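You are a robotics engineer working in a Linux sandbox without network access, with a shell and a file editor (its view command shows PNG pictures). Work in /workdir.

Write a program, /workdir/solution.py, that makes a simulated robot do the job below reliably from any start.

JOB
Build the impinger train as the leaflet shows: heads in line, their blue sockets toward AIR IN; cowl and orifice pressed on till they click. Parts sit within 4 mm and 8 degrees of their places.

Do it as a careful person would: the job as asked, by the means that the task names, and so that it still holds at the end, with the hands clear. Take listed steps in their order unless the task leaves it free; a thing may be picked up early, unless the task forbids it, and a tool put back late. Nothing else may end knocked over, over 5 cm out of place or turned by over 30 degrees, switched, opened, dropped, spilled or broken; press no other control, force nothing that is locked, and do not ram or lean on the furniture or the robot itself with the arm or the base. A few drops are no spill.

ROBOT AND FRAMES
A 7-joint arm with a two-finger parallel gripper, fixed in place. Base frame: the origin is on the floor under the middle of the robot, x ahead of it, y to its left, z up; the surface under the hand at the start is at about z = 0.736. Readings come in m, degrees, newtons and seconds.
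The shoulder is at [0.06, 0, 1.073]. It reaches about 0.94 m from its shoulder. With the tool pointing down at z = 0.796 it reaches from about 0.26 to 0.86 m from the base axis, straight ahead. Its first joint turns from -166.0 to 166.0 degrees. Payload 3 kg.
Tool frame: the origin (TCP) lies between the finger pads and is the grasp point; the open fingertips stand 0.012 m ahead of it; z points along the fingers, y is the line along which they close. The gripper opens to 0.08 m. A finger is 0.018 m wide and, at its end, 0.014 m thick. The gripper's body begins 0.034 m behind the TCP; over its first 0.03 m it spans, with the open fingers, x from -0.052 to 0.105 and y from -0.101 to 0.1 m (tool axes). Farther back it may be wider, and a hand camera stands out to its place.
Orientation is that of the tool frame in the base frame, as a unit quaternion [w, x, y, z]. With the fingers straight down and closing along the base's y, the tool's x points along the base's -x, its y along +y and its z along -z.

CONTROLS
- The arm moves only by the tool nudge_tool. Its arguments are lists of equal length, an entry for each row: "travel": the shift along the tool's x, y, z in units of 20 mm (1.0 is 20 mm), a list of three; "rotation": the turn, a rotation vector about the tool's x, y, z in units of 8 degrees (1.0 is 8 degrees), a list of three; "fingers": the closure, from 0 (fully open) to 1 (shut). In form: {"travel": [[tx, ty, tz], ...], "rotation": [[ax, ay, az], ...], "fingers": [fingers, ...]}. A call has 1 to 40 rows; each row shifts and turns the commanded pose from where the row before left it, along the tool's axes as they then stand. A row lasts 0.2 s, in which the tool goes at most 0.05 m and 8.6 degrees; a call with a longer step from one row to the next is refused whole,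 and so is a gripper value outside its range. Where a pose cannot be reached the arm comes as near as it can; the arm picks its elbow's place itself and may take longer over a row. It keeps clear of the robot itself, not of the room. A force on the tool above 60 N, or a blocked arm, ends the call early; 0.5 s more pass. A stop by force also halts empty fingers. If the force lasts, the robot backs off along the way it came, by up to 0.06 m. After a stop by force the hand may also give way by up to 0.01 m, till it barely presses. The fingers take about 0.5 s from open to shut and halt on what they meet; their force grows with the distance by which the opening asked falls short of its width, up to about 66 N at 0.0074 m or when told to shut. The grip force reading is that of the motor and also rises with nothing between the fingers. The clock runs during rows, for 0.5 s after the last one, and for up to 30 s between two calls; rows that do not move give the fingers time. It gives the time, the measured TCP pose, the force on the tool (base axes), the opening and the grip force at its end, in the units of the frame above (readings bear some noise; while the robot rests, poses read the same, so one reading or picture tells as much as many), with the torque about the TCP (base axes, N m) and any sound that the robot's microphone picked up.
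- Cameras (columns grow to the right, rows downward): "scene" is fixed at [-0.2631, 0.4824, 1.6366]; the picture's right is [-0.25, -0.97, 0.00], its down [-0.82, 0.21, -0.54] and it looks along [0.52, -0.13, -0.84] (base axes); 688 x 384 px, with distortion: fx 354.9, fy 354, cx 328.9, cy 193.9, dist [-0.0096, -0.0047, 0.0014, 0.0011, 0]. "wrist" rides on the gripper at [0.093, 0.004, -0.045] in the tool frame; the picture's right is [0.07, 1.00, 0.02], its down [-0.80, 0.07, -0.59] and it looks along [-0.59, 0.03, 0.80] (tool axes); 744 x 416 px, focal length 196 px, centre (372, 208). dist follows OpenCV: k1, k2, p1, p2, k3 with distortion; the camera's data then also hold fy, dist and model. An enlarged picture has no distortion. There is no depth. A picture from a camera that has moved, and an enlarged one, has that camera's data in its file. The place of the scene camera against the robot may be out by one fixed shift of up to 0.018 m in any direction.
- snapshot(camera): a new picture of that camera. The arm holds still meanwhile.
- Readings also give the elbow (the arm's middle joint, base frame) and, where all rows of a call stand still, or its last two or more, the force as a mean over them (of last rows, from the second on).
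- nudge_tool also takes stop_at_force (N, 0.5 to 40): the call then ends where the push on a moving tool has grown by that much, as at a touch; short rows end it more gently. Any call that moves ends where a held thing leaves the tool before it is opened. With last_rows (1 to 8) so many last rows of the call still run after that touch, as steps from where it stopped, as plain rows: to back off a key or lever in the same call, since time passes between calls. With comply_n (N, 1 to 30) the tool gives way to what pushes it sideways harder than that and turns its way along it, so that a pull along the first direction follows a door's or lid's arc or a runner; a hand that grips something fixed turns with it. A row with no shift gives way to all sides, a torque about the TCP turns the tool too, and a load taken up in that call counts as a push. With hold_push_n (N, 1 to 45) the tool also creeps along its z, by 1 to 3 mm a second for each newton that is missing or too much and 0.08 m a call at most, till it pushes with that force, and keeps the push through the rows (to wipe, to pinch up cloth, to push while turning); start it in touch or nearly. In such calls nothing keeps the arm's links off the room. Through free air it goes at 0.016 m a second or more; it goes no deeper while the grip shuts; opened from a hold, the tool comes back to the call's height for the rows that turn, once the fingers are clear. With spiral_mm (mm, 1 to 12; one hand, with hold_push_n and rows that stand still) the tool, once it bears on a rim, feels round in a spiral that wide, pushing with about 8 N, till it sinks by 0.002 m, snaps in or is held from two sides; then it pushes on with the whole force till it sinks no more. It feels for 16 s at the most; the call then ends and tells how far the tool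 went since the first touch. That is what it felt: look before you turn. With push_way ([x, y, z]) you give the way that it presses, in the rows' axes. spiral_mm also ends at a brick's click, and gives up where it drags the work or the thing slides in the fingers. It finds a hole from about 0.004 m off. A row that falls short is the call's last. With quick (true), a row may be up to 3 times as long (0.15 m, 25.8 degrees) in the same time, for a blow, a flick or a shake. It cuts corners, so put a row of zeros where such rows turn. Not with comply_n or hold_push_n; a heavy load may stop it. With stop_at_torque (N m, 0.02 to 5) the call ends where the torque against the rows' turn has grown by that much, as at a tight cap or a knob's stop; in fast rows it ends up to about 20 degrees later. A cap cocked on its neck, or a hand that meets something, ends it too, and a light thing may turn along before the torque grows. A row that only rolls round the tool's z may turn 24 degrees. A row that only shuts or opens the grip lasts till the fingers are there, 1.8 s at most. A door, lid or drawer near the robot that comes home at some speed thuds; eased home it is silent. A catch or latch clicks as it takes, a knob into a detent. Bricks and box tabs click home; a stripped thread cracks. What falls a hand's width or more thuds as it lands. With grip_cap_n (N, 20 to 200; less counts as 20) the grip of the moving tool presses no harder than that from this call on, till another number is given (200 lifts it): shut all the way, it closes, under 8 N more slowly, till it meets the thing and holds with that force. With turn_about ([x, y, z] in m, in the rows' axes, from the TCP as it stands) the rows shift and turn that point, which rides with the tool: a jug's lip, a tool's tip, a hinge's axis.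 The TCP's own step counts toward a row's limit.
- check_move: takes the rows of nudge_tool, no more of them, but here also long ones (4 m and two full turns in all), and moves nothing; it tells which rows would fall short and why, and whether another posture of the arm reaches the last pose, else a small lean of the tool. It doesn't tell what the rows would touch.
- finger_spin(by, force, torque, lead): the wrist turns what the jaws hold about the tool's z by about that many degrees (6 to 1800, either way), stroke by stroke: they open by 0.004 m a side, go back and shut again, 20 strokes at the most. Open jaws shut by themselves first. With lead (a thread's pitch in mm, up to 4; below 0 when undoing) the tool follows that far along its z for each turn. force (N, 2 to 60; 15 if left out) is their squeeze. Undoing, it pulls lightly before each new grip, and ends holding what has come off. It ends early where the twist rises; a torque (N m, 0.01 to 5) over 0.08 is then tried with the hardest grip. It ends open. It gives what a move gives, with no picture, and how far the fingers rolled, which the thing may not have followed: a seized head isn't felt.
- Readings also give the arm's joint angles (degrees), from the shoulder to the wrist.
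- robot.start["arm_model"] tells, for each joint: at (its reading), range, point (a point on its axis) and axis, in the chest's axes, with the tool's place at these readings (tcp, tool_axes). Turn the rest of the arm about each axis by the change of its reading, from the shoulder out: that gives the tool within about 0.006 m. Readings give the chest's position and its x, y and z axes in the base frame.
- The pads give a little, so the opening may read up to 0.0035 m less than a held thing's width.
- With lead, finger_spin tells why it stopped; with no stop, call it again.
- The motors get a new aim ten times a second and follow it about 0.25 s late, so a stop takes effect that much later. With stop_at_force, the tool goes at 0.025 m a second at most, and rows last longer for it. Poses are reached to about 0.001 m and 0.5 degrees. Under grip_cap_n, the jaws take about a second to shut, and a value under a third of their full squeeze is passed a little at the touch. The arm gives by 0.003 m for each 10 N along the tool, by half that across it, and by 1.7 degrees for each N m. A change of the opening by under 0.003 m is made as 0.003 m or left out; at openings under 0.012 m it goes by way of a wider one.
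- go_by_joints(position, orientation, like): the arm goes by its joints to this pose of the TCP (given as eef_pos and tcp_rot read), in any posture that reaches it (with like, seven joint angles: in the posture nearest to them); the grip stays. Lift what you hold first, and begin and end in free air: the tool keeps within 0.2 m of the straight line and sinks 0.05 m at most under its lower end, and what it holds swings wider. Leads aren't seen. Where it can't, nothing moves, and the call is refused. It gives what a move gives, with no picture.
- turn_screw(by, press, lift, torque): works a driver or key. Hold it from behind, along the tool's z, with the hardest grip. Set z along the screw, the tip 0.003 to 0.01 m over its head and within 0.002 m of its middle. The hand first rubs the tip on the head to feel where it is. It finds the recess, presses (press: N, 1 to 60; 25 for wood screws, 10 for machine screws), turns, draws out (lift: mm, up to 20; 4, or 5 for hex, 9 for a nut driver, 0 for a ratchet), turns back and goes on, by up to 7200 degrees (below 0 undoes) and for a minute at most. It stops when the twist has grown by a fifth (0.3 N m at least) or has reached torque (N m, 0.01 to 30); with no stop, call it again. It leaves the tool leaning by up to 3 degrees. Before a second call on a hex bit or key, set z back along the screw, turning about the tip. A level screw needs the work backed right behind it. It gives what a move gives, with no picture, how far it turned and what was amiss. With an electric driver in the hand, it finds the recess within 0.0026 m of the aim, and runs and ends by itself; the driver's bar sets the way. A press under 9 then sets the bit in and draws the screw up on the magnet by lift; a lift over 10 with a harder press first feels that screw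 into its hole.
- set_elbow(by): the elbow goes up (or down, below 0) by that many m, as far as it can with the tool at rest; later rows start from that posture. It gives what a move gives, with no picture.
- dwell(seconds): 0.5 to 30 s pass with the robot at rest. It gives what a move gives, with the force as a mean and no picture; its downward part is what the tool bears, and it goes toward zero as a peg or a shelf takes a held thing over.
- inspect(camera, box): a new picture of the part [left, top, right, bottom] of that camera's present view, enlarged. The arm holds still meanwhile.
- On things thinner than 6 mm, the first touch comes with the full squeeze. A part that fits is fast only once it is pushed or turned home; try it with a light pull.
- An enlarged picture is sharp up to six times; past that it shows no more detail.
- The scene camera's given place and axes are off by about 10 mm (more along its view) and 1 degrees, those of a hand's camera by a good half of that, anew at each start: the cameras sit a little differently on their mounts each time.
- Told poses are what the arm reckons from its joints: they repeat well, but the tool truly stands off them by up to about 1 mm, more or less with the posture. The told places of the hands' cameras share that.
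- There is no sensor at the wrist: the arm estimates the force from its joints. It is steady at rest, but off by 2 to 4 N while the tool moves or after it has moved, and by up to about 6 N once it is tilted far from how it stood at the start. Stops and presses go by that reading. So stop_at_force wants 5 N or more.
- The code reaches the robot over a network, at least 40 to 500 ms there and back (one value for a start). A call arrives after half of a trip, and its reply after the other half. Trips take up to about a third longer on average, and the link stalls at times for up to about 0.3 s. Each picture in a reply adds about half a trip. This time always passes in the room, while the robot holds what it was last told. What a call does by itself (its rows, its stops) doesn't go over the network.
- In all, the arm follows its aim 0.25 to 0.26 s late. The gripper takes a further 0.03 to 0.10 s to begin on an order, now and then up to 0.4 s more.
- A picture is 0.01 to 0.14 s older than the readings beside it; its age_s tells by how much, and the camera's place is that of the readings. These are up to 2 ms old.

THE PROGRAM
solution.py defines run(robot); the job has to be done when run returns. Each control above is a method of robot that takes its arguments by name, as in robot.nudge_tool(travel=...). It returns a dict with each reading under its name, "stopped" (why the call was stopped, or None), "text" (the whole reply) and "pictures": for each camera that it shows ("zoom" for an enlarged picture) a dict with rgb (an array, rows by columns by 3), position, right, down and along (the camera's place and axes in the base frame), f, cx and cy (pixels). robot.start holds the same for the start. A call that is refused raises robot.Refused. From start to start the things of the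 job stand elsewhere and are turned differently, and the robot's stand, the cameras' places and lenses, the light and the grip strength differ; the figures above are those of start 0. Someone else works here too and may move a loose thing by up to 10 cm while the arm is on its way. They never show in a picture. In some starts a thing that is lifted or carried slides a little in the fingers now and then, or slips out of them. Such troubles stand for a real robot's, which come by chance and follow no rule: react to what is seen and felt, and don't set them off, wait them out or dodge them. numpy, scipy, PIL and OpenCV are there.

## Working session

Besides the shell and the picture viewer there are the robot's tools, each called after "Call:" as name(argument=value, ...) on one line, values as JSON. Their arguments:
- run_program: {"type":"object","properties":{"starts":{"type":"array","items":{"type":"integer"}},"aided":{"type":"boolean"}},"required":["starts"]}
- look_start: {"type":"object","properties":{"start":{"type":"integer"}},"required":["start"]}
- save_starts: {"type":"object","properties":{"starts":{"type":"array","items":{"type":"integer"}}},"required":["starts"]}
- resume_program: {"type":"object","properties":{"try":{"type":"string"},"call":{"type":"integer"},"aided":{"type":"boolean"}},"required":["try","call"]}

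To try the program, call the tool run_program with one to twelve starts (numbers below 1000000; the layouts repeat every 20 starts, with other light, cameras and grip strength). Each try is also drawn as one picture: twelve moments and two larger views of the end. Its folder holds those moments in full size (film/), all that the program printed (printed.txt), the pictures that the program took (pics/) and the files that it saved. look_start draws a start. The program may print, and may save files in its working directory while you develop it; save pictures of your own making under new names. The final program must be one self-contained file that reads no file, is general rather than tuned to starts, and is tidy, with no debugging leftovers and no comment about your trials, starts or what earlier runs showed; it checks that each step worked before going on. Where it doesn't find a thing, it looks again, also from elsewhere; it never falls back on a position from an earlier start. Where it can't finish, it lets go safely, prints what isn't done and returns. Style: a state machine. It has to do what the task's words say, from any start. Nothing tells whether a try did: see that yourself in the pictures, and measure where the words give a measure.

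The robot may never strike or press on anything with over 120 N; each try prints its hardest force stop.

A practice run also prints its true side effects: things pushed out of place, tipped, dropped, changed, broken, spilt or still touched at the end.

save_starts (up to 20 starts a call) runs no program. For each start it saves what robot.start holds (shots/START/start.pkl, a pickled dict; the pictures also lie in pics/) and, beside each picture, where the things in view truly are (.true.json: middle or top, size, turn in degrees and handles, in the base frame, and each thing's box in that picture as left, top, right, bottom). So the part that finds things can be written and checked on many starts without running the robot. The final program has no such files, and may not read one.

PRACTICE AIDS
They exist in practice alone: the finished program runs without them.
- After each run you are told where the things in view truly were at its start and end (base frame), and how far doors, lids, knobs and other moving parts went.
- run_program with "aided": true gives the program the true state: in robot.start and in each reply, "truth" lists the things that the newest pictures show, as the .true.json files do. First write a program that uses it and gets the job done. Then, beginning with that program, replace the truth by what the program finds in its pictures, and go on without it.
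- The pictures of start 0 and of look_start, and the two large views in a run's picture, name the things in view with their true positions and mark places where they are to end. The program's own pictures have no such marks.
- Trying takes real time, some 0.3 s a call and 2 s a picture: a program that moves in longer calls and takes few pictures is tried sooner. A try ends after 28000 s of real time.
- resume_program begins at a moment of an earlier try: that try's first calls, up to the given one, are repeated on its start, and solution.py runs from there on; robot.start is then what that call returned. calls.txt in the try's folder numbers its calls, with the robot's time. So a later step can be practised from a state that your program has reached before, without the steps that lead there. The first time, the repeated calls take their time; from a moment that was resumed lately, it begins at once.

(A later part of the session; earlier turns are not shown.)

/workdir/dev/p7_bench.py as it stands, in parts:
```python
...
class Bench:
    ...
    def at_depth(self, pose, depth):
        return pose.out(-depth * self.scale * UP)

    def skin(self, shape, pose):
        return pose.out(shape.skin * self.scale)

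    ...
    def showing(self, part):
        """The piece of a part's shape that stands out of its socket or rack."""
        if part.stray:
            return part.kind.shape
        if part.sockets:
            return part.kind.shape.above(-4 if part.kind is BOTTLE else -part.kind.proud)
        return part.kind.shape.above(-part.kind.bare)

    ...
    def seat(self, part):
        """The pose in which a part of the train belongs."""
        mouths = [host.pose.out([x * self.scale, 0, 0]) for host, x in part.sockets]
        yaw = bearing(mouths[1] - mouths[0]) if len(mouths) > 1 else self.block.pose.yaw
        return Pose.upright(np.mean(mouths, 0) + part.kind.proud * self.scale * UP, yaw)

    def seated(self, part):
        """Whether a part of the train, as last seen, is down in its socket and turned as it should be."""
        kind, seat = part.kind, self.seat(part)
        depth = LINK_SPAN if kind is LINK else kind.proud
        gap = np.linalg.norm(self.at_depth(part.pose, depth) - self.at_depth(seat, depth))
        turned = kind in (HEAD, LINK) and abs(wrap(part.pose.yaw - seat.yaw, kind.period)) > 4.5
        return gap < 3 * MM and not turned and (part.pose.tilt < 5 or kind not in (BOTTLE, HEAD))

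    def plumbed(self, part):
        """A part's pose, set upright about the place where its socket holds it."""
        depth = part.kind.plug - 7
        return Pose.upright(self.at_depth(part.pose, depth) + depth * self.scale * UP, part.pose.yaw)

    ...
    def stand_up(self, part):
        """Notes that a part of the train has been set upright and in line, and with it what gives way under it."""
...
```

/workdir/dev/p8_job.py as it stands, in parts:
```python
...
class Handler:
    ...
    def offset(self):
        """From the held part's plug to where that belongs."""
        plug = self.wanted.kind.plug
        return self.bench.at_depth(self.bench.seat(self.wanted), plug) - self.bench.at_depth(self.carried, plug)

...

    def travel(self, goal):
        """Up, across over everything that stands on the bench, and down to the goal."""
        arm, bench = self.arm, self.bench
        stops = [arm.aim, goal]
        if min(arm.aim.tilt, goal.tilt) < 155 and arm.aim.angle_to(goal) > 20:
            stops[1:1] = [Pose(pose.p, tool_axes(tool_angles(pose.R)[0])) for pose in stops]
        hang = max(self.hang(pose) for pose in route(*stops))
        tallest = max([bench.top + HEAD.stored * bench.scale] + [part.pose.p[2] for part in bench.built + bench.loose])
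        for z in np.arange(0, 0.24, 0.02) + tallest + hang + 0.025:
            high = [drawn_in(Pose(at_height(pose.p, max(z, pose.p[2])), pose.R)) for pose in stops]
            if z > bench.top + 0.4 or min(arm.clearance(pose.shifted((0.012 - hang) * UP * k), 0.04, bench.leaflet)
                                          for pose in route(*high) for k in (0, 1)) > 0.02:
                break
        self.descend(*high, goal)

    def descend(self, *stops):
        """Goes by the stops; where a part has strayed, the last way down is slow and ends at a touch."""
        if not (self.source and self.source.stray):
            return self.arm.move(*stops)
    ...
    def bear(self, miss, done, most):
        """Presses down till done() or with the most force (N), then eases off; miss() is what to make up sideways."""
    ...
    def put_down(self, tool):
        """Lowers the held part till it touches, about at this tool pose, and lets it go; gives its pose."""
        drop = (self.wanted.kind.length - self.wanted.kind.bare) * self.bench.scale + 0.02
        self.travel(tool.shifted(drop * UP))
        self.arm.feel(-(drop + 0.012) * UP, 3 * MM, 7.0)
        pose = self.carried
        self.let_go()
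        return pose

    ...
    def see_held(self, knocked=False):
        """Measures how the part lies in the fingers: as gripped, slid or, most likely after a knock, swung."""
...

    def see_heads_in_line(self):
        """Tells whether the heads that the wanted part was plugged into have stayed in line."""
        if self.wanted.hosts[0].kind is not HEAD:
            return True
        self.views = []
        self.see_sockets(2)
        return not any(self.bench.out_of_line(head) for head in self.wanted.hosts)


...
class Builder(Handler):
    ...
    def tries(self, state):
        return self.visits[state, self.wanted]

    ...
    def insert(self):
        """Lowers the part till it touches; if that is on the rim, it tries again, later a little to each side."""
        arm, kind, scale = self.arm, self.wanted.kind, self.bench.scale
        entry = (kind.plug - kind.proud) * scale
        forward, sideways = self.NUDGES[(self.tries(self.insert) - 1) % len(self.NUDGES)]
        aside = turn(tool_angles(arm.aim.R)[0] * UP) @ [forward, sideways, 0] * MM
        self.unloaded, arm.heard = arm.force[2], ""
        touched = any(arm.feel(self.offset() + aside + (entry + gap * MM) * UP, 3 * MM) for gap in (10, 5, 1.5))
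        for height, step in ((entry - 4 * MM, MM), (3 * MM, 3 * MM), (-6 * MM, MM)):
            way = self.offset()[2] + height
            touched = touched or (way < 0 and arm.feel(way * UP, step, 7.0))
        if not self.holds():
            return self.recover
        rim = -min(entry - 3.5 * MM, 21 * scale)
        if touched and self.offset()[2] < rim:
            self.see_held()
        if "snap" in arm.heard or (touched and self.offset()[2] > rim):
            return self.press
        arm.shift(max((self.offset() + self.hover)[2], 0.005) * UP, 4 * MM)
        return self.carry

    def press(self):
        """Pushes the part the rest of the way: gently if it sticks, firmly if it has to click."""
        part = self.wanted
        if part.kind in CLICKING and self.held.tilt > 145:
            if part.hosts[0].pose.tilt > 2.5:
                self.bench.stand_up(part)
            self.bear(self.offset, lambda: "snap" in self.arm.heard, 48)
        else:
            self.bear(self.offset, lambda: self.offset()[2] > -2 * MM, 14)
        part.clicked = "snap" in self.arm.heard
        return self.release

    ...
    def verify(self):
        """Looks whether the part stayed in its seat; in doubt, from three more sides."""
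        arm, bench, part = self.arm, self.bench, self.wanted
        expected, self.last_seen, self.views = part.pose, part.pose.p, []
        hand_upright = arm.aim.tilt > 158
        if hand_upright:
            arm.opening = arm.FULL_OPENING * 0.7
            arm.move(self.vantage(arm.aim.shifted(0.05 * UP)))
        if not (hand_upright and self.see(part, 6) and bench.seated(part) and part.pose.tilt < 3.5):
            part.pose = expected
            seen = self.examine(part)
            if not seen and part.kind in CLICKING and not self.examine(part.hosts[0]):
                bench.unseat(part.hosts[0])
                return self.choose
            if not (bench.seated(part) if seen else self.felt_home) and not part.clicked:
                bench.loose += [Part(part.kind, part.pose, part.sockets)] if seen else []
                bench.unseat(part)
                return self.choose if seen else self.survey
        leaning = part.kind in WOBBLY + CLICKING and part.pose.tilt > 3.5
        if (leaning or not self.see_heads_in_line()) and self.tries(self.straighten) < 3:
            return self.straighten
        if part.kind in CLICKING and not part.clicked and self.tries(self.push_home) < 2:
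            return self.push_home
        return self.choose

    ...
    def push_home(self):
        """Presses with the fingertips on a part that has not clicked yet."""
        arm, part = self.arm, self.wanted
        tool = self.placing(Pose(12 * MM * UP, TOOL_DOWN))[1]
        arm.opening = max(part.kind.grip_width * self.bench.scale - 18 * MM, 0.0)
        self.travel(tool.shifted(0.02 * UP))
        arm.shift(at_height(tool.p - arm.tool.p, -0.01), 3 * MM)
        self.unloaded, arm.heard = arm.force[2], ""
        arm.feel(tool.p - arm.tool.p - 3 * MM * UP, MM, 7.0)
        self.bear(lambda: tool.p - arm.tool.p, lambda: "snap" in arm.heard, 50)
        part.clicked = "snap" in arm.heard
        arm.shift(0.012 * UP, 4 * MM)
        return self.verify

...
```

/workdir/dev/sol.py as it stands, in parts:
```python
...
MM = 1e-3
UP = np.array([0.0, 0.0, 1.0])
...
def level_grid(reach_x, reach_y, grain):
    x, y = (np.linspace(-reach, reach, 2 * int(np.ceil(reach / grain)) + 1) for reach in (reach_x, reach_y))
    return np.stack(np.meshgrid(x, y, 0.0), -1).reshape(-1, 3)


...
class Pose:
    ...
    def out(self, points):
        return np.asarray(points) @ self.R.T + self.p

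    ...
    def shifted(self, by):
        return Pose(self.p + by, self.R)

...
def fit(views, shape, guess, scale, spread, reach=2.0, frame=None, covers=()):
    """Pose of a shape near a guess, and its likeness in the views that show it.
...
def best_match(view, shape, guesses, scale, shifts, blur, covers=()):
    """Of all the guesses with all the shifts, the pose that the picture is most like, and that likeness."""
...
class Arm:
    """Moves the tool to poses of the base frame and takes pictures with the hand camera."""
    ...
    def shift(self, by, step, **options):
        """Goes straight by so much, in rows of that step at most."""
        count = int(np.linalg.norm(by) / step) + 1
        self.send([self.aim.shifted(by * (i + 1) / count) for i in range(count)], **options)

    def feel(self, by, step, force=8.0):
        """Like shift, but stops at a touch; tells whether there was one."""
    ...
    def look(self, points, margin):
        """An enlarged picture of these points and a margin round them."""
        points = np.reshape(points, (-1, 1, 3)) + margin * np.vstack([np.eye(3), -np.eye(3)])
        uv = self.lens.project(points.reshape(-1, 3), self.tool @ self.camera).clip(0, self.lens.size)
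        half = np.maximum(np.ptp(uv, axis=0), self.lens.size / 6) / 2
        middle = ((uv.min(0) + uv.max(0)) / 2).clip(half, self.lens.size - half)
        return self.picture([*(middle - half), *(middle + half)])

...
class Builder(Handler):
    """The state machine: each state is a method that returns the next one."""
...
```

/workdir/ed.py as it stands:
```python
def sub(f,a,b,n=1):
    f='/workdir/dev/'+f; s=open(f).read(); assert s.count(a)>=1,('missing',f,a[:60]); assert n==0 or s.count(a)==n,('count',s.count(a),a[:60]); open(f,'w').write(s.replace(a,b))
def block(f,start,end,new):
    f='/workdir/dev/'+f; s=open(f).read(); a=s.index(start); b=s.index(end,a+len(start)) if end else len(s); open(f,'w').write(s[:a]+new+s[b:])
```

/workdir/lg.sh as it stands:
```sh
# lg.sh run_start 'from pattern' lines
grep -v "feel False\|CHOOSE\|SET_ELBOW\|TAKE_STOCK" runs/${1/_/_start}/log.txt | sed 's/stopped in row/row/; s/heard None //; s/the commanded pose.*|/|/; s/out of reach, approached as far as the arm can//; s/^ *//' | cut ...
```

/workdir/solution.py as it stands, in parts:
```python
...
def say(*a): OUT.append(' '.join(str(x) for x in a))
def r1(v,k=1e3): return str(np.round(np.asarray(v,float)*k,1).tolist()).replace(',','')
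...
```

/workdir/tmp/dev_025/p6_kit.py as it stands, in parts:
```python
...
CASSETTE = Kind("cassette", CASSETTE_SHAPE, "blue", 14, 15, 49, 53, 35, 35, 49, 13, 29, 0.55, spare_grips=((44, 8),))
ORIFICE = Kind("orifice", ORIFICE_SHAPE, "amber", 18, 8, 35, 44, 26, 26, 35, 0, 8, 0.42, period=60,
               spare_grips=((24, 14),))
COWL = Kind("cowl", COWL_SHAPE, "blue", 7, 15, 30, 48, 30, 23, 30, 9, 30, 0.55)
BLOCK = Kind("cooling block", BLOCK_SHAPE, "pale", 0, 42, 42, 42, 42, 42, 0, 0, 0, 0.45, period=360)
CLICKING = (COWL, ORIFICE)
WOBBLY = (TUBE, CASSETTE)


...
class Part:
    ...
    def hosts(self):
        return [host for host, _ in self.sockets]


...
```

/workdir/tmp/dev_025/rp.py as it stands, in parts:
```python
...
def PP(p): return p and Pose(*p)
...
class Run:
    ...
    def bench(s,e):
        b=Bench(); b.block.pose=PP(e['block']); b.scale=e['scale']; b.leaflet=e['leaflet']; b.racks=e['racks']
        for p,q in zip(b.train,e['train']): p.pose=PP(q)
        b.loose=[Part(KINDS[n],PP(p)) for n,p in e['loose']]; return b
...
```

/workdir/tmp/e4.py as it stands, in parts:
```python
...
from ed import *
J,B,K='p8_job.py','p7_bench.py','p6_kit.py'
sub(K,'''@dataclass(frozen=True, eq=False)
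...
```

```bash
cd /workdir && for r in 014_25 014_33 014_35 017_39 024_25; do echo == $r; bash lg.sh $r "INSERT cassette" 9 130 | grep "feel\|bear\|refit cass"; done; for r in 026_69 026_61; do echo == $r; bash lg.sh $r "INSERT cassette" 44 130 | grep -v "held\|block"; done
```

```text
== 014_25
#391 feel True off [-1.0 -0.1 -6.9] F [-0.7 1.2 0.8]
bear 2:-6.9 3:-6.9 5:-6.9 6:-7.0 8:-6.9 11:-6.8 13:-6.5 13:-5.2 13:-5.1 13:-4.1 13:-3.0 14:-2.5 11:-2.4 7:-2.4 5:-2.4 1:-2.5
#411 refit cassette True [0.19, 0.7] err [-1.3 1.1 -1.5] tilt 1.3/0 seat [-2.6 -1.9 -0.1]
== 014_33
#380 feel True off [-0.9 -0.5 -6.1] F [0.6 1.5 -0.4]
bear 0:-6.1 4:-6.2 6:-6.2 7:-5.9 8:-4.7 8:-3.8 8:-2.8 8:-2.1 8:-1.5 7:-1.2 6:-1.2 4:-1.2 2:-1.2
#397 refit cassette True [0.87, 0.87] err [0.0 0.8 -1.5] tilt 0.7/1 seat [-0.6 -0.3 0.0]
== 014_35
#366 feel True off [-0.4 -1.2 -6.2] F [-0.6 1.5 1.2]
bear 1:-6.2 3:-6.1 5:-6.1 7:-6.1 9:-5.8 9:-5.4 9:-4.6 9:-2.9 10:-2.7 10:-1.5 8:-1.6
#380 refit cassette True [0.79, 0.79] err [0.9 0.4 -1.7] tilt 1.6/0 seat [-0.1 0.1 0.0]
== 017_39
#360 feel True off [-0.2 -0.1 -6.8] F [-0.7 -0.5 0.5]
bear 2:-6.8 4:-6.8 5:-6.8 8:-6.7 9:-6.7 11:-6.6 12:-5.7 12:-5.4 12:-5.0 13:-4.0 14:-2.7 15:-2.1 11:-2.2 8:-2.2 6:-2.1 5:-2.2 4:-2.
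#381 refit cassette True [0.78, 0.77] err [-0.0 0.7 -2.4] tilt 1.2/1 seat [-0.5 0.5 -0.0]
== 024_25
#721 feel True off [0.3 -0.9 -6.9] F [-0.8 0.4 -1.3]
bear 0:-6.9 3:-6.8 5:-6.9 7:-6.7 9:-6.7 11:-6.8 11:-6.5 12:-6.3 12:-5.1 12:-3.9 12:-2.9 14:-2.4 14:-2.1 15:-0.7 12:-0.7 7:-1.0 7:-
#744 refit cassette True [0.89, 0.89] err [-0.4 1.0 0.2] tilt 0.4/1 seat [-1.6 -0.1 0.0]
== 026_69
#407 t753 INSERT cassette 12 [-30  -1   0]
#412 STOP row 3: touch | F [-1.9 1.3 -1.1] w 31.2 [261.5 372.3 917.4] 
#412 feel True off [-0.4 -1.1 -6.7] F [-1.9 1.3 -1.1]
PULL
#413 t762 CARRY cassette 12 
#416 refit head False [0.15, 0.15] err [-71.1 -15.6 0.5] tilt 0.0/0 dyaw 1.5 seat [1.2 0.8 0.0]
#417 t765 ALIGN cassette 12 
#420 refit head False [0.1, 0.17] err [-10.1 -10.6 -27.5] tilt 0.0/14 dyaw -1.5 seat [1.2 0.8 0.0]
#420 t769 INSERT cassette 12 [-30  -1   0]
#422 STOP row 3: touch | F [-1.2 0.5 0.3] w 31.2 [260.4 370.9 934.0] 
#422 feel True off [0.7 0.3 -23.3] F [-1.2 0.5 0.3]
#424 t774 CARRY cassette 12 
#427 refit head False [0.11, 0.13] err [-71.1 -15.6 0.5] tilt 0.0/0 dyaw 1.5 seat [1.2 0.8 0.0]
#428 t777 PUT_BACK cassette 12 
#430 STOP row 15: touch | F [-0.9 1.3 -0.7] w 31.2 [440.0 221.5 779.5] 
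#430 feel True off [-178.5 149.1 131.2] F [-0.9 1.3 -0.7]
#431 grip 40.2
#439 resolve head False 0.09 err [-71.1 -15.6 0.5] tilt 0.0/0 dyaw 1.5 seat [1.2 0.8 0.0]
#439 t806 VERIFY head 7 
#441 refit head False [0.15, 0.15] err [-71.1 -15.6 0.5] tilt 0.0/0 dyaw 1.5 seat [1.2 0.8 0.0]
#447 resolve head False 0.12 err [-71.1 -15.6 0.5] tilt 0.0/0 dyaw 1.5 seat [1.2 0.8 0.0]
#447 t823 SURVEY head 7 
stock True 1000 [('head', 126, 343, 90, 16)] 5
#466 t847 APPROACH head 7 
#476 resolve head True 0.77 err [-0.2 -1.4 -0.8] tilt 88.7/90 dyaw -0.2 
grasp 1012 [-15.6 1.3 -8.6] r 0.36 prospect 0
#482 refit head True [0.79, 0.79] err [0.0 -1.0 -0.8] tilt 88.7/90 dyaw -0.2 
#482 t919 PICK head 7 [-15   1  -9]
#484 STOP row 29: touch | F [-1.9 1.1 -0.1] w 56.0 [134.7 354.5 755.0] 
#486 grip 45.5
#486 t929 LIFT head 7 
#487 t933 CARRY head 7 
#487 t933 SET_ASIDE head 7 
#490 STOP row 39: touch | F [-2.6 1.5 0.7] w 45.4 [45.2 565.6 754.6] 
#490 feel True off [195.2 -222.2 75.6] F [-2.6 1.5 0.7]
#491 grip 54.4
#492 t957 APPROACH head 7 
#501 resolve head True 0.79 err [-0.5 -1.5 0.2] tilt 89.6/90 dyaw -0.2 
== 026_61
#361 t626 INSERT cassette 12 [-44  -1   0]
#367 STOP row 8: touch | F [-0.1 1.0 4.7] w 30.0 [399.5 145.6 907.0] 
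#367 feel True off [0.2 -0.3 0.3] F [-0.1 1.0 4.7]
PULL
#368 t638 CARRY cassette 12 
#371 refit head False [0.08, 0.16] err [-55.6 47.7 0.1] tilt 0.1/0 dyaw -0.9 seat [0.3 0.0 0.0]
#372 t641 ALIGN cassette 12 
#377 refit head False [0.05, 0.13] err [-12.6 -5.3 -35.9] tilt 0.1/13 dyaw 1.1 seat [0.3 0.0 0.0]
#377 t647 INSERT cassette 12 [-44  -7   0]
#380 STOP row 2: touch | F [-0.2 1.2 2.4] w 30.0 [398.2 146.1 929.9] 
#380 feel True off [-1.3 -0.1 -20.3] F [-0.2 1.2 2.4]
#382 t654 CARRY cassette 12 
#385 refit head False [0.11, 0.12] err [-55.6 47.7 0.1] tilt 0.1/0 dyaw -0.9 seat [0.3 0.0 0.0]
#386 t656 PUT_BACK cassette 12 
#387 STOP row 23: the force on the tool passed its limit at 82 N (the readings are from after the stop); | heard thud F [-0.1 0.6 
#387 t663 RECOVER cassette 12 
#388 t664 CARRY cassette 12 
#391 refit head False [0.12, 0.15] err [-56.6 46.7 0.1] tilt 0.1/0 dyaw 15.1 seat [0.3 0.0 0.0]
#392 t669 ALIGN cassette 12 
#395 refit head False [0.07, 0.08] err [16.4 -15.3 -28.9] tilt 0.1/18 dyaw 1.1 seat [0.3 0.0 0.0]
#395 t672 INSERT cassette 12 [-44  -1   0]
#397 STOP row 3: touch | F [-0.6 -0.5 2.8] w 30.4 [401.8 145.2 932.6] 
#397 feel True off [-2.2 0.1 -25.4] F [-0.6 -0.5 2.8]
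#399 t678 CARRY cassette 12 
#402 refit head False [0.12, 0.14] err [-56.6 46.7 0.1] tilt 0.1/0 dyaw 15.1 seat [0.3 0.0 0.0]
#403 t681 ALIGN cassette 12 
#406 refit head False [0.15, 0.16] err [4.4 -13.3 -29.9] tilt 0.1/12 dyaw 1.1 seat [0.3 0.0 0.0]
#406 t684 INSERT cassette 12 [-44  -6  -2]
#408 STOP row 3: touch | F [-1.3 5.2 5.5] w 30.4 [394.9 146.8 934.0] 
#408 feel True off [2.2 -1.2 -26.9] F [-1.3 5.2 5.5]
```

```bash
cd /workdir && python3 - <<'E'
from ed import *
sub('p8_job.py','''        rim = -min(entry - 3.5 * MM, 21 * scale)
        if touched and self.offset()[2] < rim:
            self.see_held()
        if "snap" in arm.heard or (touched and self.offset()[2] > rim):
            return self.press
        arm.shift(max((self.offset() + self.hover)[2], 0.005) * UP, 4 * MM)
        return self.carry
''','''        entered = touched and self.offset()[2] > -min(entry - 2.5 * MM, 21 * scale)
        return self.press if entered or "snap" in arm.heard else self.withdraw

    def withdraw(self):
        """Draws the part off the rim; if the head comes up with the cassette, that was in after all."""
        arm, trial = self.arm, 8 * MM * UP
        if self.wanted.kind is CASSETTE:
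            arm.shift(trial, 4 * MM)
            if self.see_lifted(self.wanted.hosts[0], trial):
                arm.feel(-trial, 2 * MM)
                return self.press
        arm.shift(max((self.offset() + self.hover)[2], 0.005) * UP, 4 * MM)
        return self.carry
''')
block('p8_job.py','    def press(self):','        part.clicked = "snap" in self.arm.heard\n        return self.release','''    def press(self):
        """Pushes the part the rest of the way: gently if it merely sticks, firmly if it is a push fit."""
        part = self.wanted
        most = 48 if part.kind in PUSH_FITS and self.held.tilt > 145 else 14
        if part.kind in CLICKING and self.held.tilt > 145:
            if part.hosts[0].pose.tilt > 2.5:
                self.bench.stand_up(part)
            self.bear(self.offset, lambda: "snap" in self.arm.heard, most)
        else:
            self.bear(self.offset, lambda: self.offset()[2] > -2 * MM, most)
''')
sub('p8_job.py','''    def see_heads_in_line(self):''','''    def see_lifted(self, host, by):
        """Tells whether what takes the held part has come up with it by so much."""
        shape, covers = self.bench.showing(host), [(self.wanted.kind.shape, self.carried)]
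        view = self.arm.look(self.bench.skin(shape, host.pose), 0.02)
        stayed, lifted = (best_match(view, shape, [pose], self.bench.scale, level_grid(3, 3, 0.5) * MM, 0.7 * MM,
                                     covers)[1] for pose in (host.pose, host.pose.shifted(by)))
        return lifted > stayed + 0.1

    def see_heads_in_line(self):''')
sub('p6_kit.py','''CLICKING = (COWL, ORIFICE)
''','''CLICKING = (COWL, ORIFICE)
PUSH_FITS = (CASSETTE,) + CLICKING
''')
sub('p8_job.py','''    def travel(self, goal):''','''    def travel(self, goal, wary=False):''')
sub('p8_job.py','''        self.descend(*high, goal)

    def descend(self, *stops):
        """Goes by the stops; where a part has strayed, the last way down is slow and ends at a touch."""
        if not (self.source and self.source.stray):''','''        self.descend(*high, goal, wary=wary)

    def descend(self, *stops, wary=False):
        """Goes by the stops; when wary, or a part has strayed, the last way down is slow and ends at a touch."""
        if not (wary or self.source and self.source.stray):''')
sub('p8_job.py','''        self.travel(tool.shifted(drop * UP))''','''        self.travel(tool.shifted(drop * UP), wary=True)''')
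sub('p8_job.py','''            if not (bench.seated(part) if seen else self.felt_home) and not part.clicked:
''','''            if not (bench.seated(part) if seen else self.felt_home) and not part.clicked:
                if seen and part.kind in PUSH_FITS and bench.started(part) and self.tries(self.push_home) < 2:
                    return self.push_home
''')
sub('p7_bench.py','''    def plumbed(self, part):''','''    def started(self, part):
        """Whether a part of the train, as last seen, stands in its socket, if not yet all the way down."""
        kind = part.kind
        gap = (self.at_depth(part.pose, kind.plug) - self.at_depth(self.seat(part), kind.proud)) / self.scale
        return np.hypot(*gap[:2]) < 3 and gap[2] < -2 and part.pose.tilt < 8

    def plumbed(self, part):''')
sub('p8_job.py','''        """Presses with the fingertips on a part that has not clicked yet."""''','''        """Presses with the fingertips on a push fit that stands too high, or has not clicked yet."""''')
E
sed -n '/def press/,/def release/p;/def push_home/,/mishaps and the end/p' dev/p8_job.py; cat ed.py
```

```text
    def press(self):
        """Pushes the part the rest of the way: gently if it merely sticks, firmly if it is a push fit."""
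        part = self.wanted
        most = 48 if part.kind in PUSH_FITS and self.held.tilt > 145 else 14
        if part.kind in CLICKING and self.held.tilt > 145:
            if part.hosts[0].pose.tilt > 2.5:
                self.bench.stand_up(part)
            self.bear(self.offset, lambda: "snap" in self.arm.heard, most)
        else:
            self.bear(self.offset, lambda: self.offset()[2] > -2 * MM, most)
        part.clicked = "snap" in self.arm.heard
        return self.release

    def release(self):
    def push_home(self):
        """Presses with the fingertips on a push fit that stands too high, or has not clicked yet."""
        arm, part = self.arm, self.wanted
        tool = self.placing(Pose(12 * MM * UP, TOOL_DOWN))[1]
        arm.opening = max(part.kind.grip_width * self.bench.scale - 18 * MM, 0.0)
        self.travel(tool.shifted(0.02 * UP))
        arm.shift(at_height(tool.p - arm.tool.p, -0.01), 3 * MM)
        self.unloaded, arm.heard = arm.force[2], ""
        arm.feel(tool.p - arm.tool.p - 3 * MM * UP, MM, 7.0)
        self.bear(lambda: tool.p - arm.tool.p, lambda: "snap" in arm.heard, 50)
        part.clicked = "snap" in arm.heard
        arm.shift(0.012 * UP, 4 * MM)
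        return self.verify

    # -- mishaps and the end
def sub(f,a,b,n=1):
    f='/workdir/dev/'+f; s=open(f).read(); assert s.count(a)>=1,('missing',f,a[:60]); assert n==0 or s.count(a)==n,('count',s.count(a),a[:60]); open(f,'w').write(s.replace(a,b))
def block(f,start,end,new):
    f='/workdir/dev/'+f; s=open(f).read(); a=s.index(start); b=s.index(end,a+len(start)) if end else len(s); open(f,'w').write(s[:a]+new+s[b:])
```

```bash
cd /workdir && python3 - <<'E'
from ed import *
block('p8_job.py','        most = 48 if part.kind in PUSH_FITS','        part.clicked = "snap" in self.arm.heard\n        return self.release','''        if part.kind not in PUSH_FITS or self.held.tilt < 145:
            self.bear(self.offset, lambda: self.offset()[2] > -2 * MM, 14)
        elif part.kind is CASSETTE:
            self.bear(self.offset, lambda: self.offset()[2] > -0.7 * MM, 48)
        else:
            if part.hosts[0].pose.tilt > 2.5:
                self.bench.stand_up(part)
            self.bear(self.offset, lambda: "snap" in self.arm.heard, 48)
''')
E
cat > dev/pull.py <<'E'

# ---- dev: takes a half-seated cassette for being on the rim, or for being home, to practise the recovery
_press=Builder.press; _feel=Arm.feel; _bm=best_match
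def feel(s,by,*a):
    B=G['b']
    if G['state']=='insert' and B.wanted.kind is CASSETTE and B.tries(B.insert)==1 and B.offset()[2]-by[2]>-DEPTH*MM:
        _feel(s,(B.offset()[2]+DEPTH*MM)*UP,*a); say('HALF',r1(B.offset())); return True
    return _feel(s,by,*a)
def press(s):
    if s.wanted.kind is CASSETTE and s.tries(s.press)==1: say('PULL'); return s.withdraw
    if s.wanted.kind is CASSETTE and s.tries(s.press)==2: say('EARLY'); return s.release
    return _press(s)
def best_match(*a,**k):
    r=_bm(*a,**k)
    if G.get('state')=='withdraw': say('   match %.2f'%r[1])
    return r
Builder.press=press; Arm.feel=feel; DEPTH=6.5
E
bash build.sh spy && cat dev/pull.py >> solution.py && python3 -c "import solution"; awk 'length>120' dev/sol.py
```

```text
(no output)
```

Call:
run_program(starts=[69,61,39,25], aided=true)

```text
start 69: the program ran to its end; ended at 1040 s after 591 calls; force stops 0; side effects: none; picture: runs/027_start69/film.png
truly, at the start (base frame, m): impinger bottle middle [0.026, 0.66, 0.789], turned -84.0 degrees; impinger head middle [0.153, 0.796, 0.814], turned -36.0 degrees; impinger bottle middle [0.091, 0.492, 0.789], turned -26.0 degrees; impinger head middle [0.183, 0.739, 0.814], turned 133.0 degrees; impinger bottle middle [0.16, 0.459, 0.789], turned -55.0 degrees; impinger head middle [0.213, 0.681, 0.814], turned -176.0 degrees; impinger bottle middle [0.161, 0.575, 0.789], turned -18.0 degrees; impinger head middle [0.244, 0.624, 0.814], turned -71.0 degrees; amber link tube middle [0.419, 0.147, 0.767], turned 158.0 degrees; amber link tube middle [0.499, 0.115, 0.767], turned 158.0 degrees; amber link tube middle [0.579, 0.082, 0.767], turned -23.0 degrees; inlet filter cassette middle [0.44, 0.222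, 0.767], turned -21.0 degrees; drying tube middle [0.558, 0.175, 0.783], turned -5.0 degrees; inlet cowl middle [0.493, 0.213, 0.772], turned -158.0 degrees; brass orifice middle [0.616, 0.151, 0.765], turned -136.0 degrees; fittings holder middle [0.514, 0.151, 0.746], turned -22.0 degrees
truly, at the end (base frame, m): impinger bottle middle [0.275, 0.373, 0.796], turned -117.0 degrees; impinger head middle [0.275, 0.374, 0.822], turned 12.0 degrees; impinger bottle middle [0.345, 0.39, 0.796], turned -59.0 degrees; impinger head middle [0.345, 0.39, 0.822], turned 13.0 degrees; impinger bottle middle [0.489, 0.421, 0.796], turned -87.0 degrees; impinger head middle [0.418, 0.406, 0.822], turned 11.0 degrees; impinger bottle middle [0.418, 0.406, 0.796], turned -19.0 degrees; impinger head middle [0.49, 0.422, 0.822], turned 13.0 degrees; amber link tube middle [0.31, 0.382, 0.898], turned -166.0 degrees; amber link tube middle [0.382, 0.398, 0.898], turned 13.0 degrees; amber link tube middle [0.454, 0.413, 0.898], turned -168.0 degrees; inlet filter cassette middle [0.262, 0.371, 0.898], turned 51.0 degrees; drying tube middle [0.504, 0.425, 0.913], turned 24.0 degrees; inlet cowl middle [0.262, 0.371, 0.933], turned 155.0 degrees; brass orifice middle [0.504, 0.425, 0.964], turned 116.0 degrees; cooling block middle [0.382, 0.397, 0.759], turned 12.0 degrees
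The impinger train is built.
again: [('approach', 5, 3), ('survey', 5, 2), ('take_stock', 5, 2), ('choose', 5, 3), ('press', 12, 2), ('verify', 12, 2)]

start 61: the program ran to its end; ended at 906 s after 542 calls; force stops 0; side effects: none; picture: runs/027_start61/film.png
truly, at the start (base frame, m): impinger bottle middle [0.355, 0.422, 0.783], turned -83.0 degrees; impinger head middle [0.613, 0.525, 0.809], turned -63.0 degrees; impinger bottle middle [0.432, 0.428, 0.783], turned -108.0 degrees; impinger head middle [0.603, 0.461, 0.809], turned -127.0 degrees; impinger bottle middle [0.345, 0.358, 0.783], turned -48.0 degrees; impinger head middle [0.594, 0.396, 0.809], turned -124.0 degrees; impinger bottle middle [0.441, 0.333, 0.783], turned -66.0 degrees; impinger head middle [0.584, 0.332, 0.809], turned 23.0 degrees; amber link tube middle [0.402, -0.197, 0.762], turned 116.0 degrees; amber link tube middle [0.44, -0.275, 0.762], turned 116.0 degrees; amber link tube middle [0.478, -0.352, 0.762], turned 116.0 degrees; inlet filter cassette middle [0.468, -0.155, 0.762], turned -131.0 degrees; drying tube middle [0.524, -0.269, 0.777], turned 143.0 degrees; inlet cowl middle [0.491, -0.226, 0.767], turned -172.0 degrees
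truly, at the end (base frame, m): impinger bottle middle [0.411, 0.136, 0.791], turned -123.0 degrees; impinger head middle [0.412, 0.136, 0.817], turned -39.0 degrees; impinger bottle middle [0.466, 0.088, 0.791], turned -148.0 degrees; impinger head middle [0.466, 0.087, 0.817], turned -41.0 degrees; impinger bottle middle [0.522, 0.039, 0.791], turned -88.0 degrees; impinger head middle [0.522, 0.039, 0.817], turned -41.0 degrees; impinger bottle middle [0.577, -0.008, 0.791], turned -106.0 degrees; impinger head middle [0.577, -0.008, 0.817], turned -40.0 degrees; amber link tube middle [0.439, 0.112, 0.893], turned 137.0 degrees; amber link tube middle [0.494, 0.063, 0.893], turned 139.0 degrees; amber link tube middle [0.549, 0.015, 0.893], turned 140.0 degrees; inlet filter cassette middle [0.401, 0.144, 0.893], turned -130.0 degrees; drying tube middle [0.589, -0.017, 0.908], turned 175.0 degrees; inlet cowl middle [0.401, 0.144, 0.928], turned -138.0 degrees; brass orifice middle [0.589, -0.017, 0.959], turned 100.0 degrees; cooling block middle [0.494, 0.064, 0.754], turned -41.0 degrees
The impinger train is built.
again: [('press', 12, 2), ('verify', 12, 2)]

start 39: the program ran to its end; ended at 1287 s after 684 calls; force stops 0; side effects: imp bend on the floor; imp bend on the floor; picture: runs/027_start39/film.png
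truly, at the start (base frame, m): impinger bottle middle [0.391, 0.588, 0.779], turned -103.0 degrees; impinger head middle [0.539, 0.584, 0.803], turned 3.0 degrees; impinger bottle middle [0.379, 0.419, 0.779], turned -106.0 degrees; impinger head middle [0.546, 0.525, 0.803], turned -17.0 degrees; impinger bottle middle [0.343, 0.335, 0.779], turned -98.0 degrees; impinger head middle [0.553, 0.466, 0.803], turned -77.0 degrees; impinger bottle middle [0.391, 0.238, 0.779], turned -50.0 degrees; impinger head middle [0.56, 0.406, 0.803], turned 63.0 degrees; amber link tube middle [0.496, -0.157, 0.76], turned 130.0 degrees; amber link tube middle [0.547, -0.219, 0.76], turned -49.0 degrees; amber link tube middle [0.597, -0.28, 0.76], turned 130.0 degrees; inlet filter cassette middle [0.546, -0.106, 0.76], turned -76.0 degrees; drying tube middle [0.621, -0.196, 0.774], turned 119.0 degrees; inlet cowl middle [0.562, -0.155, 0.764], turned -79.0 degrees; brass orifice middle [0.657, -0.241, 0.758], turned -132.0 degrees; impinger head stand middle [0.55, 0.495, 0.779], turned -83.0 degrees
truly, at the end (base frame, m): impinger bottle middle [0.53, 0.224, 0.786], turned -109.0 degrees; impinger head middle [0.556, 0.223, 0.846], turned -92.0 degrees; impinger bottle middle [0.556, 0.163, 0.786], turned -108.0 degrees; impinger head middle [0.556, 0.163, 0.81], turned -62.0 degrees; impinger bottle middle [0.582, 0.1, 0.786], turned -162.0 degrees; impinger head middle [0.582, 0.099, 0.81], turned -100.0 degrees; impinger bottle middle [0.608, 0.038, 0.786], turned -85.0 degrees; impinger head middle [0.608, 0.039, 0.81], turned -51.0 degrees; amber link tube middle [0.583, -0.057, 0.736], turned 133.0 degrees; inlet filter cassette middle [0.426, 0.499, 0.746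], turned 109.0 degrees; drying tube middle [0.62, 0.027, 0.894], turned 163.0 degrees; inlet cowl middle [0.564, -0.154, 0.764], turned -80.0 degrees; brass orifice middle [0.658, -0.24, 0.758], turned -132.0 degrees; impinger head stand middle [0.55, 0.495, 0.779], turned -83.0 degrees
Not done: cassette, cowl, orifice. The step 'carry' kept failing.
again: [('approach', 12, 4), ('pick', 12, 4), ('lift', 12, 4), ('carry', 12, 13), ('align', 12, 10), ('insert', 12, 10), ('press', 12, 3), ('withdraw', 12, 8), ('release', 12, 2), ('verify', 12, 3), ('survey', 12, 2), ('take_stock', 12, 2), ('choose', 12, 4), ('carry', 13, 3), ('align', 13, 2)]

start 25: the program ran to its end; ended at 912 s after 578 calls; force stops 0; side effects: none; picture: runs/027_start25/film.png
truly, at the start (base frame, m): impinger bottle middle [0.477, 0.539, 0.796], turned -93.0 degrees; impinger head middle [0.629, 0.489, 0.821], turned 28.0 degrees; impinger bottle middle [0.352, 0.407, 0.796], turned -66.0 degrees; impinger head middle [0.62, 0.428, 0.821], turned 107.0 degrees; impinger bottle middle [0.507, 0.358, 0.796], turned -126.0 degrees; impinger head middle [0.611, 0.366, 0.821], turned 93.0 degrees; impinger bottle middle [0.422, 0.219, 0.796], turned -45.0 degrees; impinger head middle [0.602, 0.305, 0.821], turned -174.0 degrees; amber link tube middle [0.553, -0.171, 0.776], turned 100.0 degrees; amber link tube middle [0.568, -0.252, 0.776], turned 100.0 degrees; amber link tube middle [0.583, -0.334, 0.776], turned 100.0 degrees; inlet filter cassette middle [0.625, -0.149, 0.776], turned -34.0 degrees; drying tube middle [0.647, -0.269, 0.791], turned -179.0 degrees; inlet cowl middle [0.638, -0.219, 0.781], turned -13.0 degrees; brass orifice middle [0.658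, -0.328, 0.774], turned -133.0 degrees; cooling block middle [0.492, 0.112, 0.768], turned -115.0 degrees
truly, at the end (base frame, m): impinger bottle middle [0.538, 0.207, 0.804], turned -118.0 degrees; impinger head middle [0.538, 0.206, 0.828], turned -116.0 degrees; impinger bottle middle [0.508, 0.144, 0.804], turned -105.0 degrees; impinger head middle [0.509, 0.144, 0.828], turned -115.0 degrees; impinger bottle middle [0.478, 0.08, 0.804], turned -121.0 degrees; impinger head middle [0.478, 0.08, 0.828], turned -116.0 degrees; impinger bottle middle [0.447, 0.016, 0.804], turned -70.0 degrees; impinger head middle [0.448, 0.016, 0.828], turned -114.0 degrees; amber link tube middle [0.523, 0.175, 0.901], turned -115.0 degrees; amber link tube middle [0.494, 0.112, 0.901], turned -116.0 degrees; amber link tube middle [0.463, 0.048, 0.901], turned -115.0 degrees; inlet filter cassette middle [0.544, 0.218, 0.902], turned -120.0 degrees; drying tube middle [0.443, 0.004, 0.916], turned -158.0 degrees; inlet cowl middle [0.544, 0.217, 0.935], turned 36.0 degrees; brass orifice middle [0.443, 0.004, 0.965], turned -96.0 degrees; cooling block middle [0.492, 0.112, 0.768], turned -115.0 degrees
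The impinger train is built.
again: [('approach', 5, 2), ('pick', 5, 2), ('lift', 5, 2), ('carry', 5, 2), ('align', 5, 2), ('insert', 5, 2), ('press', 5, 2), ('release', 5, 2), ('verify', 5, 2), ('choose', 5, 2), ('press', 12, 2), ('verify', 12, 2)]
```

```bash
cd /workdir && for r in 027_69 027_61 027_25; do echo == $r; bash lg.sh $r "INSERT cassette" 32 150 | grep "match\|HALF\|bear\|resolve\|refit cass\|PUSH"; done; echo; bash lg.sh 027_39 "INSERT cassette" 60 140
```

```text
== 027_69
HALF [-0.5 -1.0 -9.2]
match 0.57
match 0.72
#419 refit cassette False [-0.0, 0.51] err [-0.5 -1.0 -8.9] tilt 0.0/0 seat [0.0 0.0 0.0]
#425 resolve cassette True 0.83 err [-0.5 -0.3 -0.1] tilt 0.3/0 seat [-0.1 0.8 8.9]
#425 t789 PUSH_HOME cassette 12 
bear 1:-7.7 3:-7.6 5:-7.6 8:-7.6 10:-7.5 11:-7.5 13:-6.8 13:-6.3 13:-4.7 14:-4.2 14:-2.7 13:-2.0 14:-0.6 13:0.2 15:0.2 18:0.2 20:0.2 23:0.2 25:0.3 27:
#474 refit cassette False [-0.03, 0.28] err [-1.5 -0.3 8.9] tilt 0.3/0 seat [-0.1 0.8 8.9]
#480 resolve cassette True 0.81 err [-0.4 -0.9 -0.0] tilt 0.1/0 seat [1.1 0.2 -0.1]
#493 refit cassette True [0.73, 0.62] err [-0.6 -0.5 -0.1] tilt 0.3/0 seat [0.7 0.8 -0.1]
#496 refit cassette True [0.7, 0.71] err [-0.3 -1.2 -0.1] tilt 1.3/0 seat [1.1 0.5 -0.2]
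== 027_61
HALF [0.1 -0.6 -7.0]
match 0.54
match 0.72
#366 refit cassette True [0.04, 0.55] err [2.7 -0.4 -7.4] tilt 4.0/1 seat [5.2 0.4 -0.1]
#372 resolve cassette True 0.84 err [-0.7 -0.9 0.2] tilt 2.1/1 seat [0.4 0.6 7.5]
#372 t643 PUSH_HOME cassette 12 
bear 0:-0.2 3:0.5 5:0.5 7:0.6 10:0.4 12:0.5 14:0.4 16:0.5 18:0.6 21:0.8 23:0.8 25:0.9 27:0.9 30:1.0 32:1.0 34:1.1 37:1.1 38:1.1 41:1.2 43:1.3 45:1.3 4
#416 refit cassette False [0.35, 0.49] err [-1.7 0.1 7.2] tilt 2.1/0 seat [0.4 0.6 7.5]
#422 resolve cassette True 0.82 err [-0.8 -0.3 0.8] tilt 0.2/0 seat [0.9 -0.5 1.2]
#435 refit cassette True [0.72, 0.65] err [-0.0 0.2 0.8] tilt 0.2/0 seat [1.0 0.3 1.2]
#438 refit cassette True [0.68, 0.68] err [0.1 -0.1 0.8] tilt 2.0/0 seat [0.2 -0.3 1.2]
== 027_25
HALF [-1.2 -0.0 -10.1]
match 0.34
match 0.79
#402 refit cassette False [0.04, 0.52] err [-0.8 1.5 -8.7] tilt 0.0/1 seat [0.0 0.0 0.0]
#408 resolve cassette True 0.87 err [-0.7 1.3 0.8] tilt 0.6/1 seat [-0.2 -0.2 9.5]
#408 t660 PUSH_HOME cassette 12 
bear 1:-5.9 3:-6.0 6:-5.7 10:-5.8 11:-5.8 13:-5.7 13:-4.3 14:-3.5 13:-2.5 13:-2.0 14:-1.8 13:-0.6 13:0.6 14:1.6 16:1.7 18:1.7 19:1.9 22:1.9 25:1.7 26:
#464 refit cassette False [0.15, 0.36] err [0.3 3.3 10.8] tilt 0.6/1 seat [-0.2 -0.2 9.5]
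#470 resolve cassette True 0.84 err [-0.9 1.8 0.6] tilt 1.6/1 seat [-1.5 -2.3 -0.7]
#483 refit cassette True [0.73, 0.71] err [-0.7 1.5 0.6] tilt 1.4/1 seat [-0.2 -1.5 -0.7]

#361 t630 INSERT cassette 12 [70  0  0]
HALF [-0.7 -0.7 -8.6]
PULL
#366 t638 WITHDRAW cassette 12 
match 0.51
match 0.56
#369 t641 CARRY cassette 12 
#371 held None [0.62, 0.61, 0.51] [-0.2 -0.2 -13.0] [-0.4 -0.4] err [0.1 0.6 0.5] tilt 0.2/0
#372 refit head False [0.02, 0.04] err [-25.9 61.4 0.4] tilt 0.0/0 dyaw -0.9 seat [0.6 0.3 0.0]
#373 refit cooling block True [0.92, 0.92] tilt 0.0 
#373 t643 ALIGN cassette 12 
#375 held None [0.58, 0.59, 0.61] [-0.1 -0.2 -13.0] [-0.4 -0.4] err [0.1 -0.3 -0.0] tilt 0.4/0
#376 refit head False [0.1, 0.08] err [9.1 -14.6 -22.6] tilt 0.0/17 dyaw 1.1 seat [0.6 0.3 0.0]
#376 t647 INSERT cassette 12 [71  0  0]
#377 STOP row 3: touch | F [-1.6 -0.3 2.6] w 28.8 [527.7 238.7 922.0] 
#377 feel True off [-1.4 -1.3 -30.2] F [-1.6 -0.3 2.6]
#377 t649 WITHDRAW cassette 12 
match 0.10
match 0.07
#380 t652 CARRY cassette 12 
#382 held None [0.57, 0.57, 0.51] [-0.1 -0.1 -13.0] [-0.4 -0.3] err [0.1 0.6 0.1] tilt 0.4/0
#383 refit head False [-0.01, 0.05] err [-25.9 61.4 0.4] tilt 0.0/0 dyaw -0.9 seat [0.6 0.3 0.0]
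#384 refit cooling block True [0.95, 0.95] tilt 0.0 
#384 t655 PUT_BACK cassette 12 
#387 STOP row 23: touch | F [-0.1 -1.1 0.8] w 28.8 [546.6 -105.6 895.1] 
#387 feel True off [-20.1 343.0 -3.4] F [-0.1 -1.1 0.8]
#387 t668 RECOVER cassette 12 
#388 t669 CARRY cassette 12 
#389 STOP None | heard thud, thud, thud F [0.6 0.0 -2.0] w 28.8 [520.0 304.0 961.7] 
#390 held None [0.5, 0.49, 0.48] [-0.2 -0.1 -13.1] [-0.4 -0.2] err [0.1 0.1 -0.6] tilt 0.2/0
#391 refit head False [0.05, 0.01] err [-24.9 62.4 0.4] tilt 0.0/0 dyaw -5.9 seat [0.6 0.3 0.0]
#392 refit cooling block True [0.95, 0.95] tilt 0.0 
#392 t675 ALIGN cassette 12 
#394 held None [0.51, 0.51, 0.51] [-0.2 -0.1 -13.1] [-0.4 -0.2] err [0.2 -0.1 0.1] tilt 0.2/0
#395 refit head False [0.09, 0.06] err [-21.9 19.4 -34.6] tilt 0.0/32 dyaw 7.1 seat [0.6 0.3 0.0]
#395 t679 INSERT cassette 12 [70  0  0]
#401 STOP row 7: touch | F [0.0 -1.1 1.0] w 28.8 [526.7 238.8 894.6] 
#401 feel True off [-0.6 -1.5 -2.9] F [0.0 -1.1 1.0]
EARLY
#401 t689 RELEASE cassette 12 
#402 grip 37.8
#403 STOP None | heard thud F [-1.0 -0.7 -2.3] w 37.8 [525.4 238.7 924.4] 
#403 t692 VERIFY cassette 12 
#404 STOP None | heard thud, thud F [-0.7 0.6 -0.9] w 55.9 [525.7 239.0 974.0] 
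#405 refit cassette False [0.03, 0.05] err [140.3 62.3 134.4] tilt 0.0/90 seat [0.0 0.0 0.0]
#411 resolve cassette False 0.12 err [140.3 62.3 134.4] tilt 0.0/90 seat [0.0 0.0 0.0]
#411 t707 SURVEY cassette 12 
stock True 1000 [('cass', 411, 180, 90, 14)] 3
#430 t735 APPROACH cassette 12 
#440 resolve cassette True 0.77 err [0.1 -0.4 0.1] tilt 90.3/90 
grasp 1012 [-12.6 15.3 1.0] r 0.38 prospect 0
#446 refit cassette True [0.85, 0.85] err [0.0 0.0 0.1] tilt 90.3/90 
#446 t789 PICK cassette 12 [-12  15   1]
#448 STOP row 25: touch | F [-0.5 -0.1 0.4] w 37.7 [397.6 179.0 746.4] 
#450 grip 27.4
#450 t799 LIFT cassette 12 
#451 t801 CARRY cassette 12 
#451 t801 SET_ASIDE cassette 12 
#454 STOP row 14: touch | F [-0.4 0.4 0.5] w 27.4 [361.9 493.2 746.2] 
#454 feel True off [170.3 -219.8 110.2] F [-0.4 0.4 0.5]
```

```bash
cd /workdir && python3 - <<'E'
from ed import *
block('p8_job.py','    def see_lifted(self, host, by):','    def see_heads_in_line','''    def see_lifted(self, host):
        """Tells whether what takes the held part stands higher than it should."""
        shape, covers = self.bench.showing(host), [(self.wanted.kind.shape, self.carried)]
        view = self.arm.look(self.bench.skin(shape, host.pose), 0.02)
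        shifts = np.mgrid[-2:2.1:0.5, -2:2.1:0.5, 0:11].reshape(3, -1).T * MM
        pose, score = best_match(view, shape, [host.pose], self.bench.scale, shifts, 0.7 * MM, covers)
        return score > 0.45 and pose.p[2] - host.pose.p[2] > 3.5 * MM

''')
block('p8_job.py','        arm, trial = self.arm, 8 * MM * UP','        return self.carry','''        arm = self.arm
        if self.wanted.kind is CASSETTE:
            arm.shift(0.01 * UP, 4 * MM)
            if self.see_lifted(self.wanted.hosts[0]):
                arm.feel(-0.01 * UP, 2 * MM)
                return self.press
        arm.shift(max((self.offset() + self.hover)[2], 0.005) * UP, 4 * MM)
''')
E
bash build.sh; cat dev/rp.py
```

```text
"""offline replay helpers"""
import sys; sys.path.insert(0,'dev')
from d8 import *
import sol
KINDS={k.name:k for k in(BOTTLE,HEAD,LINK,TUBE,CASSETTE,ORIFICE,COWL)}
NAME={'bottle':'impinger bottle','head':'impinger head','link':'amber link tube','drying tube':'drying tube','cassette':'inlet filter cassette','orifice':'brass orifice','cowl':'inlet cowl','cooling block':'cooling block'}
def PP(p): return p and Pose(*p)
def r1(v,k=1e3): return str(np.round(np.asarray(v,float)*k,1).tolist()).replace(',','')
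class Run:
    def __init__(s,d):
        s.d=d; s.E=pickle.load(open(d+'/ev.pkl','rb')); s.pics={e['n']:e for e in s.E if e['ev']=='pic'}
        s.files=dict(zip(sorted(s.pics),sorted(glob.glob(d+'/pics/*_zoom.png'),key=lambda f:int(f.split('/')[-1].split('_')[0]))))
        last=[e for e in s.E if 'corr' in e][-1]; s.corr=PP(last['corr']); s.mount=PP(last['mount']); s.scale=last['scale']
    def view(s,n):
        e=s.pics[n]; return View(dict(e['cam'],rgb=cv2.imread(s.files[n])[...,::-1].copy()),s.mount,s.corr,e['w'])
    def bench(s,e):
        b=Bench(); b.block.pose=PP(e['block']); b.scale=e['scale']; b.leaflet=e['leaflet']; b.racks=e['racks']
        for p,q in zip(b.train,e['train']): p.pose=PP(q)
        b.loose=[Part(KINDS[n],PP(p)) for n,p in e['loose']]; return b
    def truth(s,n,kind,pose):
        c=pose.out([0,0,-kind.length/2*s.scale])
        t=min([t for t in s.pics[n]['T'] if t['name']==NAME[kind.name]],key=lambda t:np.linalg.norm(c-t['centre']),default=None)
        return t and dict(t,err=c-t['centre'])
    def after(s,e): return next(x for x in s.E[[id(x) for x in s.E].index(id(e))+1:] if 'corr' in x)
def crop(v,im,shape,pose,s,k=1,m=40):
    uv=v.project(pose.out(shape.skin*s))*k; a=(uv.min(0)-m).clip(0).astype(int); b=(uv.max(0)+m).astype(int); return im[a[1]:b[1],a[0]:b[0]]
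def label(im,t): im=np.ascontiguousarray(im); cv2.putText(im,t,(2,12),0,.42,(255,255,0)); return im
```

```bash
cd /workdir && cat > dev/t_lift.py <<'E'
from rp import *
for d in sorted(glob.glob('runs/027_start*'))+sorted(glob.glob('runs/025_start*')):
    R=Run(d); out=[]
    for st in ('insert','withdraw'):
        e=next((e for e in R.E if e['ev']=='state' and e['state']==st and e['wanted']==12),None)
        if not e: continue
        n=max(k for k in R.pics if k<=e['n']) if st=='insert' else min(k for k in R.pics if k>e['n'])
        b=R.bench(e); v=R.view(n); host=b.train[7]
        shifts = np.mgrid[-2:2.1:0.5, -2:2.1:0.5, 0:11].reshape(3, -1).T * MM
        pose,score=best_match(v,b.showing(host),[host.pose],b.scale,shifts,0.7*MM,[(CASSETTE.shape,v.tool@PP(e['held']))])
        out.append('%s %.2f %s'%(st,score,r1(pose.p-host.pose.p)))
    print(d[5:],*out)
E
PYTHONPATH=dev python3 dev/t_lift.py
```

```text
Traceback (most recent call last):
  File "/workdir/dev/t_lift.py", line 1, in <module>
    from rp import *
  File "/workdir/dev/rp.py", line 3, in <module>
    from d8 import *
  File "/workdir/dev/d8.py", line 2, in <module>
    from u import *; from sol import *
    ^^^^^^^^^^^^^^^
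  File "/workdir/dev/u.py", line 1, in <module>
    import numpy as np, cv2, pickle, json
ModuleNotFoundError: No module named 'cv2'
```

```bash
cd /workdir && python3 dev/t_lift.py
```

```text
027_start25 insert 0.87 [0.0 0.0 0.0] withdraw 0.77 [0.5 1.0 8.0]
027_start39 insert 0.71 [0.0 -1.5 1.0] withdraw 0.59 [-0.5 -2.0 6.0]
027_start61 insert 0.82 [-1.0 0.0 1.0] withdraw 0.60 [1.5 0.0 3.0]
027_start69 insert 0.78 [-2.0 -1.0 2.0] withdraw 0.66 [0.5 0.0 4.0]
025_start58 insert 0.77 [0.5 -1.0 1.0]
025_start59 insert 0.79 [0.0 0.0 0.0]
025_start60 insert 0.71 [-0.5 -1.0 1.0]
025_start61 insert 0.80 [0.0 0.5 0.0]
025_start62 insert 0.80 [0.5 -1.0 1.0]
025_start63 insert 0.76 [0.0 -1.5 1.0]
025_start64 insert 0.70 [-0.5 -1.0 1.0]
025_start65 insert 0.71 [-0.5 -1.0 1.0]
025_start66 insert 0.67 [0.0 -0.5 0.0]
025_start67 insert 0.78 [-1.5 0.0 1.0]
025_start68
025_start69 insert 0.78 [-1.0 -0.5 1.0]
```

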